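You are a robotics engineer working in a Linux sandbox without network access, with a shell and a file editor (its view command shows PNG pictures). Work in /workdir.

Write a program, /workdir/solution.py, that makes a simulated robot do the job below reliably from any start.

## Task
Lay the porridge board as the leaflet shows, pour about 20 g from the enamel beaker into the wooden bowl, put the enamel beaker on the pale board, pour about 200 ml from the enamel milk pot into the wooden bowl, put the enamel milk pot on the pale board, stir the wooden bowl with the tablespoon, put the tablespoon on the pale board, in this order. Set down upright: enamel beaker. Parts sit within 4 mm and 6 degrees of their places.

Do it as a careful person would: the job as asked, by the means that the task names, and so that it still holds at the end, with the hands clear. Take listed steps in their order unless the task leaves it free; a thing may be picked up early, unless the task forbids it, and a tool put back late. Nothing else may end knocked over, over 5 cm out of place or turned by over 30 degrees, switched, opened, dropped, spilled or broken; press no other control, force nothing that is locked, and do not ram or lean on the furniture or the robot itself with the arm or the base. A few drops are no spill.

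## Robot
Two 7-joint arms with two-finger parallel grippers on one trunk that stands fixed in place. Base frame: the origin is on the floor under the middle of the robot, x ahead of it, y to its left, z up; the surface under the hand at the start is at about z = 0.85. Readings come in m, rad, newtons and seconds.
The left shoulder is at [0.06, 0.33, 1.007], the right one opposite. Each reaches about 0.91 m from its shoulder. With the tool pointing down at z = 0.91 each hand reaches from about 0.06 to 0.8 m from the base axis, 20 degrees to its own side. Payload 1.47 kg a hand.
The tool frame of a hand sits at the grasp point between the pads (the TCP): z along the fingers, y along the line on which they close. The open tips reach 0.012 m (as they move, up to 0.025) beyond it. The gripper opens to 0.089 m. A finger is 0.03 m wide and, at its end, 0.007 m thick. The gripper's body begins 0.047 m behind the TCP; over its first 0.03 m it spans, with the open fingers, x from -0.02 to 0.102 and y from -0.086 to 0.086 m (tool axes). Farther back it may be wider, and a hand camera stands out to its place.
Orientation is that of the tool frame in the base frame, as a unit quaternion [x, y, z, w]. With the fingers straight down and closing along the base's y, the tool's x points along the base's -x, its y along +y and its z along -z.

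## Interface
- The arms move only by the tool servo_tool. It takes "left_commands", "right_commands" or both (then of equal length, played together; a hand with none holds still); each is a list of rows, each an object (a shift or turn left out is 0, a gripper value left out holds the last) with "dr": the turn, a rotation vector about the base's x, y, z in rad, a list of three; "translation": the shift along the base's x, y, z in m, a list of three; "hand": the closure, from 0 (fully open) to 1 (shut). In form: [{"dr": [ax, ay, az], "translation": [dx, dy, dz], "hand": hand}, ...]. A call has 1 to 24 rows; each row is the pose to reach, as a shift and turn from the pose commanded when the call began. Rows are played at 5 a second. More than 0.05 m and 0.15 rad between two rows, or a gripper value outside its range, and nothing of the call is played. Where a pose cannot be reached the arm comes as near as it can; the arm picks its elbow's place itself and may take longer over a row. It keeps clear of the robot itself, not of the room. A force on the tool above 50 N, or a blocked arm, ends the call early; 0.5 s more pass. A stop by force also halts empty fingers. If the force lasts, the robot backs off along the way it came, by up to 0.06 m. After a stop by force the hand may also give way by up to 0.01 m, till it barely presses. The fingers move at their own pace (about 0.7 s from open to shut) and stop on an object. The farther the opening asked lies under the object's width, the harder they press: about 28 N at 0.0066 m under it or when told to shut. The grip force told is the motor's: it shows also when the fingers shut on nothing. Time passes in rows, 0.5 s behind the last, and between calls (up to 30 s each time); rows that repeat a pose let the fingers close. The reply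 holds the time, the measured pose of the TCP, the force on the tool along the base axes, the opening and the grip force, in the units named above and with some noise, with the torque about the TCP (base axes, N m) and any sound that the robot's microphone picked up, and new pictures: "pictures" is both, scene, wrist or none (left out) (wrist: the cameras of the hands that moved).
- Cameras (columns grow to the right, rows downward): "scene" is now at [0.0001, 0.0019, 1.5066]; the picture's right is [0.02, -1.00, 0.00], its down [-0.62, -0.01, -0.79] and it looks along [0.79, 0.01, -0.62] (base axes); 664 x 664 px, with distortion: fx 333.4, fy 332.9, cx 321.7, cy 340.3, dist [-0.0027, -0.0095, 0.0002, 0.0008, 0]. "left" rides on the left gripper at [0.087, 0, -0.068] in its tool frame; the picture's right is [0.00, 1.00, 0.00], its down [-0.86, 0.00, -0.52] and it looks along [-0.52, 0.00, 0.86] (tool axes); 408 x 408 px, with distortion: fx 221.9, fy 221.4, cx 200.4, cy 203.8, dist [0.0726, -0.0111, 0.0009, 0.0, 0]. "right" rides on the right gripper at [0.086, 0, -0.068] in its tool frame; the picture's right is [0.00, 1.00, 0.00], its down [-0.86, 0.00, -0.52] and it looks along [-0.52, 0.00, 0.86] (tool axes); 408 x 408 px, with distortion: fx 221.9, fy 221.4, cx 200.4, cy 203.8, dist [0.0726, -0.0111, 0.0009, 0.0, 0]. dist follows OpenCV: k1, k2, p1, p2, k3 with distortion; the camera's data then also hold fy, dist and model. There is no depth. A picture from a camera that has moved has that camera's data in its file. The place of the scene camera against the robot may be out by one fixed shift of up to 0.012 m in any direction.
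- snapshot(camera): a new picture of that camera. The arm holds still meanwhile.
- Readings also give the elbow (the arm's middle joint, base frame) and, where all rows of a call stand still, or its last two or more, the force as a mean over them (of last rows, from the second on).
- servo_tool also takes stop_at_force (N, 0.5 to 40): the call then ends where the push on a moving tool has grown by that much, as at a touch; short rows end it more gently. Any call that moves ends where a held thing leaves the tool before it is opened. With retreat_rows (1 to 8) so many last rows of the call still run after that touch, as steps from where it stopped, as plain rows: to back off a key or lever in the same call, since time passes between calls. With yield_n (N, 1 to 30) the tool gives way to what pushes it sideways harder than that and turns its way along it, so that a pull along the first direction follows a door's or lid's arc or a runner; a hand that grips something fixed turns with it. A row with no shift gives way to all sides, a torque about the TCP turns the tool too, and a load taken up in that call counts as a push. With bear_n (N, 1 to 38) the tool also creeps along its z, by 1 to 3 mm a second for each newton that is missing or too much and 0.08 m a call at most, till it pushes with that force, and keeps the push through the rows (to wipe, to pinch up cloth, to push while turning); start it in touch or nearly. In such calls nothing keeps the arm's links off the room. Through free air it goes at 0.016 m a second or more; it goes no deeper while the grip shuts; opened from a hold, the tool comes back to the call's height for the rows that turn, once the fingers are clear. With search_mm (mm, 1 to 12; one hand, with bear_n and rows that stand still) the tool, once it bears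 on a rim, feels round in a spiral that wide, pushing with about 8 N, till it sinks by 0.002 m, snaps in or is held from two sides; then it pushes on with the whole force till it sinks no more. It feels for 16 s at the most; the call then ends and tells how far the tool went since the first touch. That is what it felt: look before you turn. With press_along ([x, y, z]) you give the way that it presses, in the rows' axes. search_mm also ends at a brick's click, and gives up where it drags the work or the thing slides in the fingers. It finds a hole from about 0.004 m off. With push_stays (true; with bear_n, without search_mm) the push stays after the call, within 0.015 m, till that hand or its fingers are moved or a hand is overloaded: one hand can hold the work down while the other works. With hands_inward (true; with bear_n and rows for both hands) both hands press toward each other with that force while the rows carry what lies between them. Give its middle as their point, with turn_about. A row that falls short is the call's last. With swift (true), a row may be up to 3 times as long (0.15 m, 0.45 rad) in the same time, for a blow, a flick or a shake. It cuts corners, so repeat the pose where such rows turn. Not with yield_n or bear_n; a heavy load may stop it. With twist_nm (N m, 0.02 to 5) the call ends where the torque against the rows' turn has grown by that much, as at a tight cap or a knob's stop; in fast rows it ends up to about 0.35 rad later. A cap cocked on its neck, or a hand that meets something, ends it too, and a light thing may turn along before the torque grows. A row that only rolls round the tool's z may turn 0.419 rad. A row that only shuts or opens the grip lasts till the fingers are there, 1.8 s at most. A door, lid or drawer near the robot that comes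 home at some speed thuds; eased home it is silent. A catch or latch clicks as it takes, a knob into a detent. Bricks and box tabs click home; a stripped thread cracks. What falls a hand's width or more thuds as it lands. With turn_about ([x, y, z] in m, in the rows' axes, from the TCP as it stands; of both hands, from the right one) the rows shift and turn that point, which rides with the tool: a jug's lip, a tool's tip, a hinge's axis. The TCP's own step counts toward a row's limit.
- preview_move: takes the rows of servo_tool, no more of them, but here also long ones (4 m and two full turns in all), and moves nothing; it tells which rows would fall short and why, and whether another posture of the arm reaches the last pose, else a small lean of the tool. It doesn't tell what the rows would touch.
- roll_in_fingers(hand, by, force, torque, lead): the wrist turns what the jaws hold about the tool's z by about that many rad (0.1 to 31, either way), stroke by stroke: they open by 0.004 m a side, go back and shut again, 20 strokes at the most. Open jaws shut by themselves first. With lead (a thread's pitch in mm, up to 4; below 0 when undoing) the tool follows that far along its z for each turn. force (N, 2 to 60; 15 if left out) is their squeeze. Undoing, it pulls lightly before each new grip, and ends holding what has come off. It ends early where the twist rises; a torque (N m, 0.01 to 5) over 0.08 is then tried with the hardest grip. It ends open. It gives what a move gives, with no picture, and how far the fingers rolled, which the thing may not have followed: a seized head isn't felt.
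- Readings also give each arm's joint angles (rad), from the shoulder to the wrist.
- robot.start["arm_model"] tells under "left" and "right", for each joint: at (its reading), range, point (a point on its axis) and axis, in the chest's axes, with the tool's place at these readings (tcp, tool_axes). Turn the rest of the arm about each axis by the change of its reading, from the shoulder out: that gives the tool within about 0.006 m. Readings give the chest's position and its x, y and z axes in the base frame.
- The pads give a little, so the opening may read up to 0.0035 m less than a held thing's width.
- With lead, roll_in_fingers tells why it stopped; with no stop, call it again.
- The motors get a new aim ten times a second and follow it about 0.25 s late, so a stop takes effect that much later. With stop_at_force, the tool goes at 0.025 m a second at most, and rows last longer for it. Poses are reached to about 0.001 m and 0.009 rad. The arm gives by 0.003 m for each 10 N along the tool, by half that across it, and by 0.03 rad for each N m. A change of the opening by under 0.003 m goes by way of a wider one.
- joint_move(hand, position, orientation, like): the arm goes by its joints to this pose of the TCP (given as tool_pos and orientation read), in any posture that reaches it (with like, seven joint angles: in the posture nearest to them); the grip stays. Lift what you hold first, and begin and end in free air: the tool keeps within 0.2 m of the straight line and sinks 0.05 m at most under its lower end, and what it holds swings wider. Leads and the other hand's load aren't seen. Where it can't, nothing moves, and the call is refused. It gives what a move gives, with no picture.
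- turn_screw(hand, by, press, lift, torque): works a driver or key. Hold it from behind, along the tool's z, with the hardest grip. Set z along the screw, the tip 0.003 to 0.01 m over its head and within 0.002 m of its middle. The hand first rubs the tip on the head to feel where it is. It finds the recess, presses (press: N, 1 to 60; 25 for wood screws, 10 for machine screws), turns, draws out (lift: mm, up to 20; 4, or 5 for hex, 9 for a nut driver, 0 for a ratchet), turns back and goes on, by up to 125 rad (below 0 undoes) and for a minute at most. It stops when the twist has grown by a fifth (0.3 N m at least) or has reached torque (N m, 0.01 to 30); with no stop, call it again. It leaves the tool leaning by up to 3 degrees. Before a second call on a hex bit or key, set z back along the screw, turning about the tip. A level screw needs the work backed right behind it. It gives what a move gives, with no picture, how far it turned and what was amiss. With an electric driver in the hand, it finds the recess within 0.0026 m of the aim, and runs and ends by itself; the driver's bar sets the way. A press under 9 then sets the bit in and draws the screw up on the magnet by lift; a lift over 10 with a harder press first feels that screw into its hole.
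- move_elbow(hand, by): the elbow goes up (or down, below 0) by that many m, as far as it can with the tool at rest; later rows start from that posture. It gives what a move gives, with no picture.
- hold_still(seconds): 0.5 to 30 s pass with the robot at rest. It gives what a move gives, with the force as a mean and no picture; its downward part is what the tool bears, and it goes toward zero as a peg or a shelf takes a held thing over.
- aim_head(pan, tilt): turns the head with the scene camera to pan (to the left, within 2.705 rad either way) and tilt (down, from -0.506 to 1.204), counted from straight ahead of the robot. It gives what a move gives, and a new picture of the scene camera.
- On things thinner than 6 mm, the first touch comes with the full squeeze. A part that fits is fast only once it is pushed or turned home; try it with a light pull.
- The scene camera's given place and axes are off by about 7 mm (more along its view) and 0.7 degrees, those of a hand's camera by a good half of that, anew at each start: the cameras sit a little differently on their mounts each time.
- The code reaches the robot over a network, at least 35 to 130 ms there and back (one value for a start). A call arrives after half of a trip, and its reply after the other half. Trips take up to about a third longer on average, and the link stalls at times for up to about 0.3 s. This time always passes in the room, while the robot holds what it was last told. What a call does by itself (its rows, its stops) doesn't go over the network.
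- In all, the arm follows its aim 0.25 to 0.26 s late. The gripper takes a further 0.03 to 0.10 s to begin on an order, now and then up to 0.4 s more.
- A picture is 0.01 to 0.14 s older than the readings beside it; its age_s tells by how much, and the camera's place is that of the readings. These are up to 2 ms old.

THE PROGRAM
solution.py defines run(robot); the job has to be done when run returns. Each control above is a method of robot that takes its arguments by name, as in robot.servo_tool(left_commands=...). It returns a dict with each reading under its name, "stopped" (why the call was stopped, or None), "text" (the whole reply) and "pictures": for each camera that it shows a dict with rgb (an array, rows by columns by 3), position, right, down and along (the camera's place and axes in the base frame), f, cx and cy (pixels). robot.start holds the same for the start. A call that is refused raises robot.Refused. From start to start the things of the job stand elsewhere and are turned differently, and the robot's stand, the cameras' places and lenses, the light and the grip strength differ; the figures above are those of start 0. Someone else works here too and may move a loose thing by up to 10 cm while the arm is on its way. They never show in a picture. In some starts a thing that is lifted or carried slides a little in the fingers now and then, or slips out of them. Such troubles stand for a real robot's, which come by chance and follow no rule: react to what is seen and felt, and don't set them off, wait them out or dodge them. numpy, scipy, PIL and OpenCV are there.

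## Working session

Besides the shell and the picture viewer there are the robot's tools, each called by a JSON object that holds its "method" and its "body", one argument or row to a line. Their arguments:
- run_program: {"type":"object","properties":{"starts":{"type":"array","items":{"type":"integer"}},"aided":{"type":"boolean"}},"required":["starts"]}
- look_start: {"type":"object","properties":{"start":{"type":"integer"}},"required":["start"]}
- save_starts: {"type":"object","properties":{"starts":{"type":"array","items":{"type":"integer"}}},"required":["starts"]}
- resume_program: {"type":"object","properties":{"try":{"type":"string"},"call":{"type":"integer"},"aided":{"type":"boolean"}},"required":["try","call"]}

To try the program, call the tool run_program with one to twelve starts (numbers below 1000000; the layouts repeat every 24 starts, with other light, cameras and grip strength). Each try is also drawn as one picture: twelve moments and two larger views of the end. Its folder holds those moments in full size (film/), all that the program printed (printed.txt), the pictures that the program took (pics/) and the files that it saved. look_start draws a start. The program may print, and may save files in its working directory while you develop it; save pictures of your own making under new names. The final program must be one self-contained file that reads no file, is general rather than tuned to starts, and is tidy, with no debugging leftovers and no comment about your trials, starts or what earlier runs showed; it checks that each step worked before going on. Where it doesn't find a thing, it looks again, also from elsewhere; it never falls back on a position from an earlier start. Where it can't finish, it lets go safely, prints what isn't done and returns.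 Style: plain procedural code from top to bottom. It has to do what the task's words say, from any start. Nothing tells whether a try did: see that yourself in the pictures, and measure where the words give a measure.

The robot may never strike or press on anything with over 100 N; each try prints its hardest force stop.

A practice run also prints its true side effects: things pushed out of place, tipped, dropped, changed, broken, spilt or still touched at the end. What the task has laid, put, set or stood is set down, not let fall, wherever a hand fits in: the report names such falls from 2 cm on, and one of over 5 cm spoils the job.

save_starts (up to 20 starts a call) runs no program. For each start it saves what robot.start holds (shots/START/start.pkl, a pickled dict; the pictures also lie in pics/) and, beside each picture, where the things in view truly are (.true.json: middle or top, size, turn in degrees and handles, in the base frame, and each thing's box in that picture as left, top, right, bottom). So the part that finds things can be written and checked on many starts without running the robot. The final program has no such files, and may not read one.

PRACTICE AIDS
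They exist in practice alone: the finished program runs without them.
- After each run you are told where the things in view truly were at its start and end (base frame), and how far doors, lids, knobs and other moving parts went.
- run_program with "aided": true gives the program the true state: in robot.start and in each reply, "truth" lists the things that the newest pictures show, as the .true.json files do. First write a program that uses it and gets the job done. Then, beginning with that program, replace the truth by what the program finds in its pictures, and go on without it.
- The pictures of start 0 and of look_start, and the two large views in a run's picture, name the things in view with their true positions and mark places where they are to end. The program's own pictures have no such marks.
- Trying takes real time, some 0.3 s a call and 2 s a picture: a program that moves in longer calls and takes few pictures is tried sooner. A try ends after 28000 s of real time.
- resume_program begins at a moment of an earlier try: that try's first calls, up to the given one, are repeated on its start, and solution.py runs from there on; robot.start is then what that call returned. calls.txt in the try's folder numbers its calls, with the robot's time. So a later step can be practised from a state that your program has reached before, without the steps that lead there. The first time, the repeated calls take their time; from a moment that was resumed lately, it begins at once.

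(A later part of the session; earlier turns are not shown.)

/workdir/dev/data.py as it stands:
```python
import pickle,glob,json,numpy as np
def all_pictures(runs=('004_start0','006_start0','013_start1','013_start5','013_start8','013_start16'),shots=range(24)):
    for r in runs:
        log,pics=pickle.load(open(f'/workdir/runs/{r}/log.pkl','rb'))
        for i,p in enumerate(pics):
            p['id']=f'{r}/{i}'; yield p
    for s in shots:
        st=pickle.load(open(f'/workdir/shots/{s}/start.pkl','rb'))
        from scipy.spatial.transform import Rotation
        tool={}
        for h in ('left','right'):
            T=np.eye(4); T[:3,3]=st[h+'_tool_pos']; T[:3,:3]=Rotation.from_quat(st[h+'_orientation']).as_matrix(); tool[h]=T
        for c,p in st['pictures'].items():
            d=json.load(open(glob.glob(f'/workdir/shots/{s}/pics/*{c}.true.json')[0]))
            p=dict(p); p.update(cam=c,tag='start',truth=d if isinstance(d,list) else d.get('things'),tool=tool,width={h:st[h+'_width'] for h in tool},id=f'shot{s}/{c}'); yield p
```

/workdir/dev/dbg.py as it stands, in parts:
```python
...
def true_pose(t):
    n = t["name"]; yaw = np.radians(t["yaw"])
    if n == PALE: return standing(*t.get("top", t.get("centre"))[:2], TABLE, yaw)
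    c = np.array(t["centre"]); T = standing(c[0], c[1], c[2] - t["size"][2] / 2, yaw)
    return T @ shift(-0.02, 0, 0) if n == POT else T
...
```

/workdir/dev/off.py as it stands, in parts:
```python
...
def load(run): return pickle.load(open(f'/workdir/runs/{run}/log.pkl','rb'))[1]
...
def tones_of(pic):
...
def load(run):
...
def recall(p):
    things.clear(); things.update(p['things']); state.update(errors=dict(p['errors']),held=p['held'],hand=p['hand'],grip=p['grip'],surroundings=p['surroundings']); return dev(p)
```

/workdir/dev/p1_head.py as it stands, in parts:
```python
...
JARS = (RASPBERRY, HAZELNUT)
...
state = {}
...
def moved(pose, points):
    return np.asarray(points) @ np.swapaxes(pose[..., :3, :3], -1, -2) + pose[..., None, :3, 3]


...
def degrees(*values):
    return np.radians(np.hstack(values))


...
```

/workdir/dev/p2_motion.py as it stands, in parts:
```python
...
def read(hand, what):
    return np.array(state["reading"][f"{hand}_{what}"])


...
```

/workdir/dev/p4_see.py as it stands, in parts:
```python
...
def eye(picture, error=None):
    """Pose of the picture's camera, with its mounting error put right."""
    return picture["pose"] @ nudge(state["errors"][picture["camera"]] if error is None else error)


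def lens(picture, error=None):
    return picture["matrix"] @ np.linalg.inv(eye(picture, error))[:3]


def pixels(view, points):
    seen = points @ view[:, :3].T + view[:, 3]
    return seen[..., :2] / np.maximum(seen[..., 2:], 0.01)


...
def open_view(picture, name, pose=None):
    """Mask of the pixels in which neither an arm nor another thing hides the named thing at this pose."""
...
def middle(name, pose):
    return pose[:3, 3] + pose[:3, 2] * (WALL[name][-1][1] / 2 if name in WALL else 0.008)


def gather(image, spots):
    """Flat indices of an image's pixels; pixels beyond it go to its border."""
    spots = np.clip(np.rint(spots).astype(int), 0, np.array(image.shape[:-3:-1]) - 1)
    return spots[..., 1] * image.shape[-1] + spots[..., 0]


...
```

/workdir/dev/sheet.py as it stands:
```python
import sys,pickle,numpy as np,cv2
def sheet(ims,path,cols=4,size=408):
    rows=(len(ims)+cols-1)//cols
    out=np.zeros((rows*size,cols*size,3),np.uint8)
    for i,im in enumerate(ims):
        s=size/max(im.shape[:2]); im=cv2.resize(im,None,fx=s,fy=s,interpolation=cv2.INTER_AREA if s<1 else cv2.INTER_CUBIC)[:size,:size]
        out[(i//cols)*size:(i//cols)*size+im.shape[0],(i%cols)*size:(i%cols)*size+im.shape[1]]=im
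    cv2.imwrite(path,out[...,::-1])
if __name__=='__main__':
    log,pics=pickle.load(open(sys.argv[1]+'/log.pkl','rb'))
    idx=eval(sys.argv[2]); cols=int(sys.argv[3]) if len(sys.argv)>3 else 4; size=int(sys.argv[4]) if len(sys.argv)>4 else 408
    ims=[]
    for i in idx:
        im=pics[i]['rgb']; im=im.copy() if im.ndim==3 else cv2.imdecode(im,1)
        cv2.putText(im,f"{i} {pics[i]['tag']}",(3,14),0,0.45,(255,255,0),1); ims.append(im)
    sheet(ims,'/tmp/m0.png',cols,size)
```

View /tmp/m1.png

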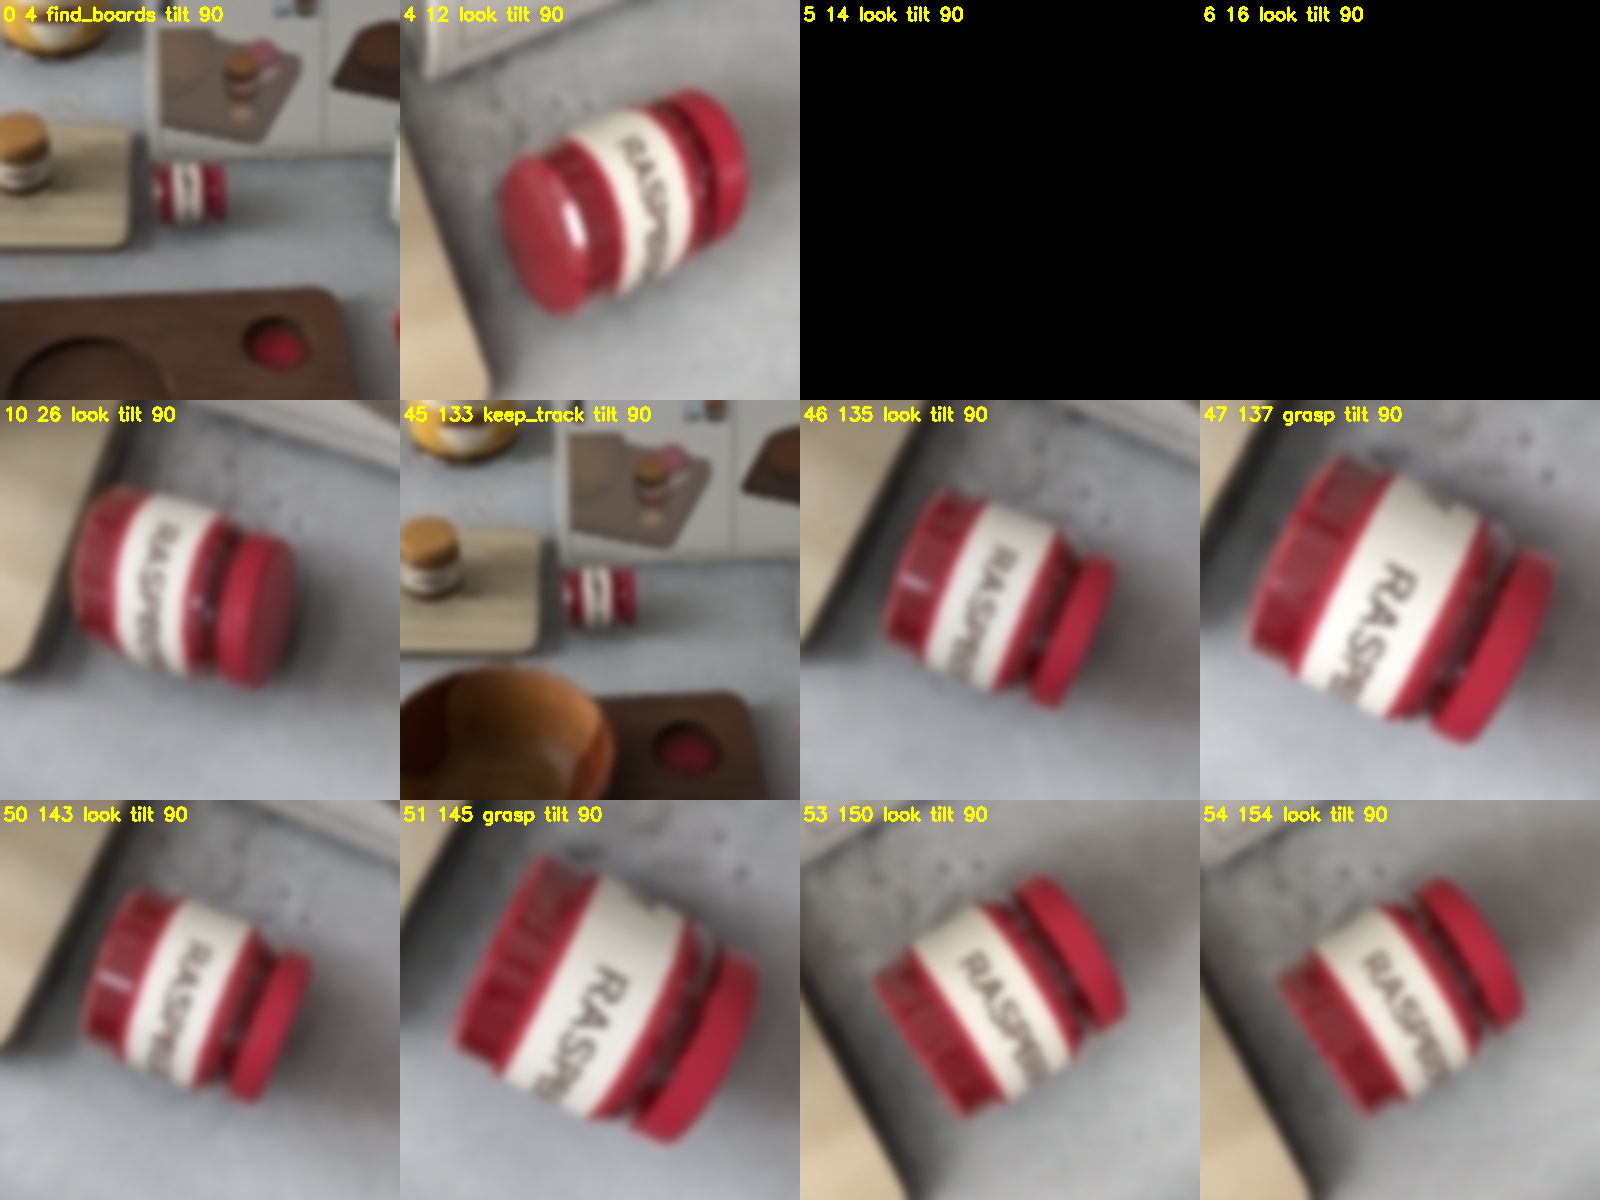

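View /tmp/m0.png

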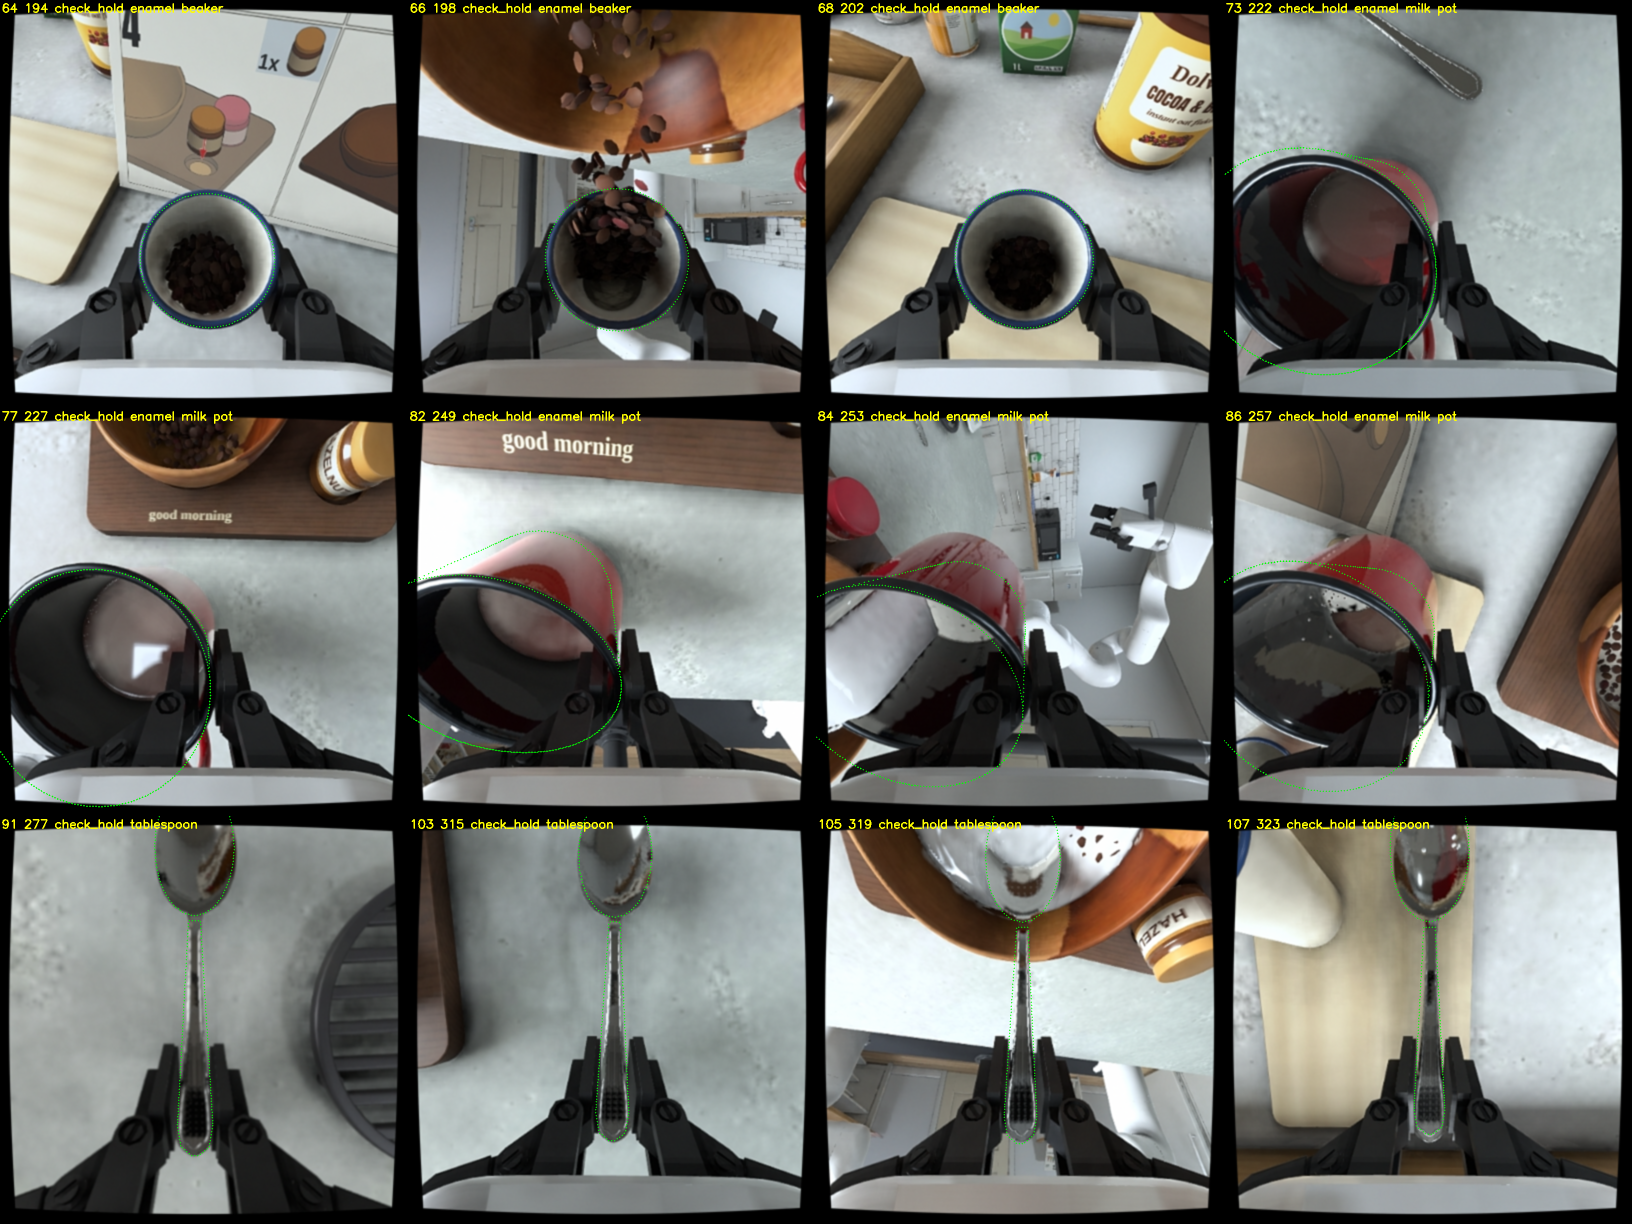

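```bash
cd /workdir; cat > /tmp/h2.py <<'E'
exec(open('/workdir/dev/off.py').read())
ims=[]; prof={}
for run in ('014_start0','014_start1','014_start23','014_start5'):
    P=load(run); E=P[-1]['errors']
    for i,p in enumerate(P):
        if p['cam']=='scene' or not p['truth']: continue
        q=None
        for t in p['truth']:
            n=t['name']
            if n not in JARS or t['tilt']>0 or 'centre' not in t or n==p['held']: continue
            if q is None: q=recall(p); state['errors']=E; tn=tones_of(q)
            T=true_pose(t); T[2,3]=t['foot_top_z'][0]
            v=lens(q)@T; c=pixels(v,middle(n,np.eye(4)))
            if v[2,3]<0.03 or v[2,3]>0.3 or (np.abs(c-204)>170).any(): continue
            place=moved(np.linalg.inv(T),[eye(q)[:3,3]])[0]; az=np.arctan2(place[1],place[0]); el=np.degrees(np.arctan2(place[2]-0.026,np.hypot(*place[:2])))
            if el>52: continue
            mask=open_view(q,n,T)
            a,z=np.meshgrid(az+np.radians(np.arange(-60,61,1.5)),np.arange(0.056,-0.004,-0.00025)); r=np.interp(z,[0.036,0.043],[0.024,0.0226])
            s=pixels(v,np.stack([r*np.cos(a),r*np.sin(a),z],-1))
            if mask.ravel()[gather(mask,s)].mean()<0.95: continue
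            f=lambda im: cv2.remap(np.float32(im),np.float32(s[...,0]),np.float32(s[...,1]),cv2.INTER_LINEAR)
            ims.append((n,np.uint8(np.clip(f(q['rgb']),0,255)))); prof.setdefault(n,[]).append(f(tn)[:,10:-10])
for n in prof:
    A=np.concatenate(prof[n],1); print(n,len(prof[n]))
    for k in range(8,232,6): print('  z %.1f'%(56-k/4),np.round(np.percentile(A[k],[15,50,85],axis=0).T,2).tolist())
rows=[np.hstack(([im for m,im in ims if m==n]+[np.zeros((240,81,3),np.uint8)]*20)[:11]) for n in JARS]
cv2.imwrite('/tmp/m0.png',cv2.resize(np.vstack(rows),None,fx=2,fy=2)[...,::-1])
E
python3 /tmp/h2.py | sed 's/0000000[0-9]*//g; s/9999999[0-9]*//g' | cut -c1-120
```

```text
hazelnut jar 3
  z 54.0 [[0.27, 0.29, 0.32], [0.4, 0.47, 0.54], [-0.36, -0.23, -0.06]]
  z 52.5 [[0.27, 0.32, 0.41], [0.43, 0.49, 0.53], [-0.73, -0.52, 0.03]]
  z 51.0 [[0.28, 0.34, 0.56], [0.48, 0.53, 0.59], [-1.14, -0.62, 0.02]]
  z 49.5 [[0.29, 0.34, 0.59], [0.48, 0.51, 0.59], [-1.15, -0.64, -0.01]]
  z 48.0 [[0.29, 0.34, 0.6], [0.47, 0.5, 0.6], [-1.17, -0.66, -0.02]]
  z 46.5 [[0.29, 0.34, 0.59], [0.45, 0.48, 0.58], [-1.18, -0.67, -0.02]]
  z 45.0 [[0.29, 0.33, 0.57], [0.39, 0.44, 0.53], [-1.21, -0.75, -0.05]]
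  z 43.5 [[0.31, 0.37, 0.61], [0.3, 0.38, 0.51], [-1.42, -0.97, -0.29]]
  z 42.0 [[0.27, 0.37, 0.61], [0.14, 0.24, 0.42], [-1.59, -1.09, -0.47]]
  z 40.5 [[0.24, 0.34, 0.53], [0.09, 0.17, 0.31], [-1.54, -1.05, -0.44]]
  z 39.0 [[0.25, 0.34, 0.49], [0.1, 0.21, 0.32], [-1.49, -1.01, -0.41]]
  z 37.5 [[0.28, 0.34, 0.7], [0.21, 0.29, 0.4], [-1.69, -0.9, -0.55]]
  z 36.0 [[0.27, 0.33, 0.68], [0.28, 0.37, 0.48], [-1.61, -0.77, -0.38]]
  z 34.5 [[0.21, 0.26, 0.56], [0.26, 0.32, 0.4], [-1.35, -0.6, -0.06]]
  z 33.0 [[0.12, 0.18, 0.45], [0.17, 0.21, 0.25], [-1.09, -0.36, 0.23]]
  z 31.5 [[0.05, 0.11, 0.35], [0.08, 0.13, 0.15], [-0.86, -0.24, 0.4]]
  z 30.0 [[0.02, 0.1, 0.35], [0.04, 0.1, 0.13], [-0.87, -0.22, 0.48]]
  z 28.5 [[0.02, 0.1, 0.35], [0.02, 0.1, 0.13], [-0.92, -0.25, 0.4]]
  z 27.0 [[0.04, 0.11, 0.38], [0.03, 0.11, 0.13], [-1.07, -0.36, 0.22]]
  z 25.5 [[0.06, 0.13, 0.41], [0.05, 0.11, 0.14], [-1.17, -0.43, 0.17]]
  z 24.0 [[0.07, 0.13, 0.44], [0.06, 0.11, 0.15], [-1.17, -0.47, 0.17]]
  z 22.5 [[0.07, 0.12, 0.44], [0.06, 0.1, 0.14], [-1.18, -0.39, 0.11]]
  z 21.0 [[0.06, 0.11, 0.39], [0.05, 0.1, 0.14], [-1.21, -0.33, 0.07]]
  z 19.5 [[0.04, 0.1, 0.36], [0.05, 0.1, 0.13], [-1.19, -0.28, 0.19]]
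  z 18.0 [[0.02, 0.1, 0.37], [0.04, 0.1, 0.14], [-1.18, -0.27, 0.36]]
  z 16.5 [[0.02, 0.11, 0.38], [0.05, 0.11, 0.16], [-1.24, -0.3, 0.4]]
  z 15.0 [[0.06, 0.16, 0.41], [0.09, 0.14, 0.19], [-1.33, -0.41, 0.33]]
  z 13.5 [[0.14, 0.23, 0.5], [0.15, 0.23, 0.27], [-1.55, -0.64, 0.11]]
  z 12.0 [[0.21, 0.28, 0.6], [0.23, 0.31, 0.37], [-1.92, -0.91, -0.21]]
  z 10.5 [[0.25, 0.33, 0.66], [0.21, 0.32, 0.43], [-2.35, -1.17, -0.55]]
  z 9.0 [[0.27, 0.35, 0.6], [0.08, 0.34, 0.44], [-2.51, -1.32, -0.76]]
  z 7.5 [[0.26, 0.35, 0.5], [0.11, 0.32, 0.4], [-2.28, -1.38, -0.79]]
  z 6.0 [[0.24, 0.34, 0.51], [0.13, 0.29, 0.37], [-2.06, -1.38, -0.78]]
  z 4.5 [[0.2, 0.29, 0.52], [0.13, 0.25, 0.32], [-1.97, -1.31, -0.73]]
  z 3.0 [[0.14, 0.19, 0.48], [0.14, 0.22, 0.25], [-1.89, -1.18, -0.55]]
  z 1.5 [[0.11, 0.15, 0.44], [0.13, 0.19, 0.21], [-1.79, -1.04, -0.35]]
  z 0.0 [[0.09, 0.12, 0.41], [0.12, 0.17, 0.19], [-1.69, -0.91, -0.26]]
  z -1.5 [[0.09, 0.12, 0.38], [0.13, 0.16, 0.19], [-1.6, -0.81, -0.2]]
raspberry jar 1
  z 54.0 [[0.28, 0.45, 0.78], [-0.13, -0.08, -0.05], [-0.46, -0.13, 0.09]]
  z 52.5 [[0.56, 0.66, 0.98], [-0.16, -0.09, -0.08], [-0.88, -0.66, -0.57]]
  z 51.0 [[0.87, 0.93, 1.33], [-0.21, -0.12, -0.1], [-1.42, -1.18, -1.08]]
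  z 49.5 [[0.86, 0.91, 1.35], [-0.21, -0.11, -0.08], [-1.49, -1.22, -1.08]]
  z 48.0 [[0.83, 0.88, 1.35], [-0.21, -0.09, -0.07], [-1.49, -1.2, -1.07]]
  z 46.5 [[0.81, 0.86, 1.34], [-0.21, -0.07, -0.05], [-1.5, -1.19, -1.07]]
  z 45.0 [[0.76, 0.84, 1.34], [-0.2, -0.07, -0.04], [-1.56, -1.19, -1.09]]
  z 43.5 [[0.67, 0.83, 1.43], [-0.19, -0.05, -0.02], [-1.7, -1.37, -1.15]]
  z 42.0 [[0.5, 0.65, 1.59], [-0.2, -0.02, 0.01], [-2.02, -1.43, -1.19]]
  z 40.5 [[0.41, 0.55, 1.54], [-0.17, -0.04, 0.02], [-2.11, -1.33, -1.14]]
  z 39.0 [[0.39, 0.55, 1.29], [-0.11, -0.06, 0.0], [-1.92, -1.39, -1.09]]
  z 37.5 [[0.36, 0.44, 1.0], [-0.07, -0.03, -0.0], [-1.68, -1.15, -0.96]]
  z 36.0 [[0.5, 0.53, 0.9], [-0.05, -0.03, -0.02], [-1.54, -1.16, -1.03]]
  z 34.5 [[0.63, 0.71, 0.93], [-0.05, -0.02, 0.0], [-1.5, -1.29, -1.14]]
  z 33.0 [[0.47, 0.54, 0.73], [0.01, 0.03, 0.05], [-1.27, -1.11, -0.91]]
  z 31.5 [[0.23, 0.26, 0.45], [0.05, 0.06, 0.08], [-0.89, -0.74, -0.59]]
  z 30.0 [[0.13, 0.14, 0.3], [0.07, 0.09, 0.1], [-0.7, -0.6, -0.49]]
  z 28.5 [[0.11, 0.12, 0.26], [0.08, 0.1, 0.11], [-0.7, -0.6, -0.51]]
  z 27.0 [[0.11, 0.12, 0.25], [0.08, 0.1, 0.11], [-0.79, -0.7, -0.54]]
  z 25.5 [[0.12, 0.15, 0.27], [0.09, 0.11, 0.12], [-0.99, -0.92, -0.57]]
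  z 24.0 [[0.12, 0.17, 0.28], [0.1, 0.11, 0.13], [-1.17, -1.05, -0.6]]
  z 22.5 [[0.12, 0.16, 0.29], [0.1, 0.11, 0.13], [-1.25, -1.08, -0.64]]
  z 21.0 [[0.12, 0.15, 0.29], [0.09, 0.11, 0.12], [-1.22, -1.03, -0.68]]
  z 19.5 [[0.13, 0.14, 0.27], [0.08, 0.1, 0.12], [-1.08, -0.96, -0.73]]
  z 18.0 [[0.12, 0.14, 0.24], [0.08, 0.1, 0.12], [-1.02, -0.92, -0.77]]
  z 16.5 [[0.13, 0.15, 0.24], [0.08, 0.1, 0.11], [-1.04, -0.94, -0.82]]
  z 15.0 [[0.17, 0.2, 0.28], [0.08, 0.09, 0.1], [-1.13, -1.02, -0.89]]
  z 13.5 [[0.29, 0.33, 0.38], [0.07, 0.09, 0.1], [-1.38, -1.26, -1.14]]
  z 12.0 [[0.53, 0.58, 0.62], [0.06, 0.09, 0.11], [-1.86, -1.67, -1.59]]
  z 10.5 [[0.7, 0.79, 0.84], [0.05, 0.08, 0.13], [-2.26, -2.11, -1.94]]
  z 9.0 [[0.55, 0.74, 0.8], [0.06, 0.09, 0.12], [-2.39, -2.25, -1.85]]
  z 7.5 [[0.32, 0.57, 0.62], [0.06, 0.11, 0.15], [-2.35, -2.17, -1.55]]
  z 6.0 [[0.21, 0.46, 0.53], [0.05, 0.14, 0.19], [-2.26, -2.07, -1.37]]
  z 4.5 [[0.18, 0.42, 0.5], [0.06, 0.15, 0.2], [-2.18, -2.0, -1.29]]
  z 3.0 [[0.18, 0.42, 0.49], [0.05, 0.15, 0.22], [-2.11, -1.93, -1.22]]
  z 1.5 [[0.18, 0.41, 0.48], [0.05, 0.15, 0.25], [-2.05, -1.87, -1.15]]
  z 0.0 [[0.17, 0.4, 0.45], [0.06, 0.16, 0.24], [-1.96, -1.83, -1.09]]
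  z -1.5 [[0.17, 0.39, 0.41], [0.06, 0.15, 0.2], [-1.87, -1.77, -1.03]]
```

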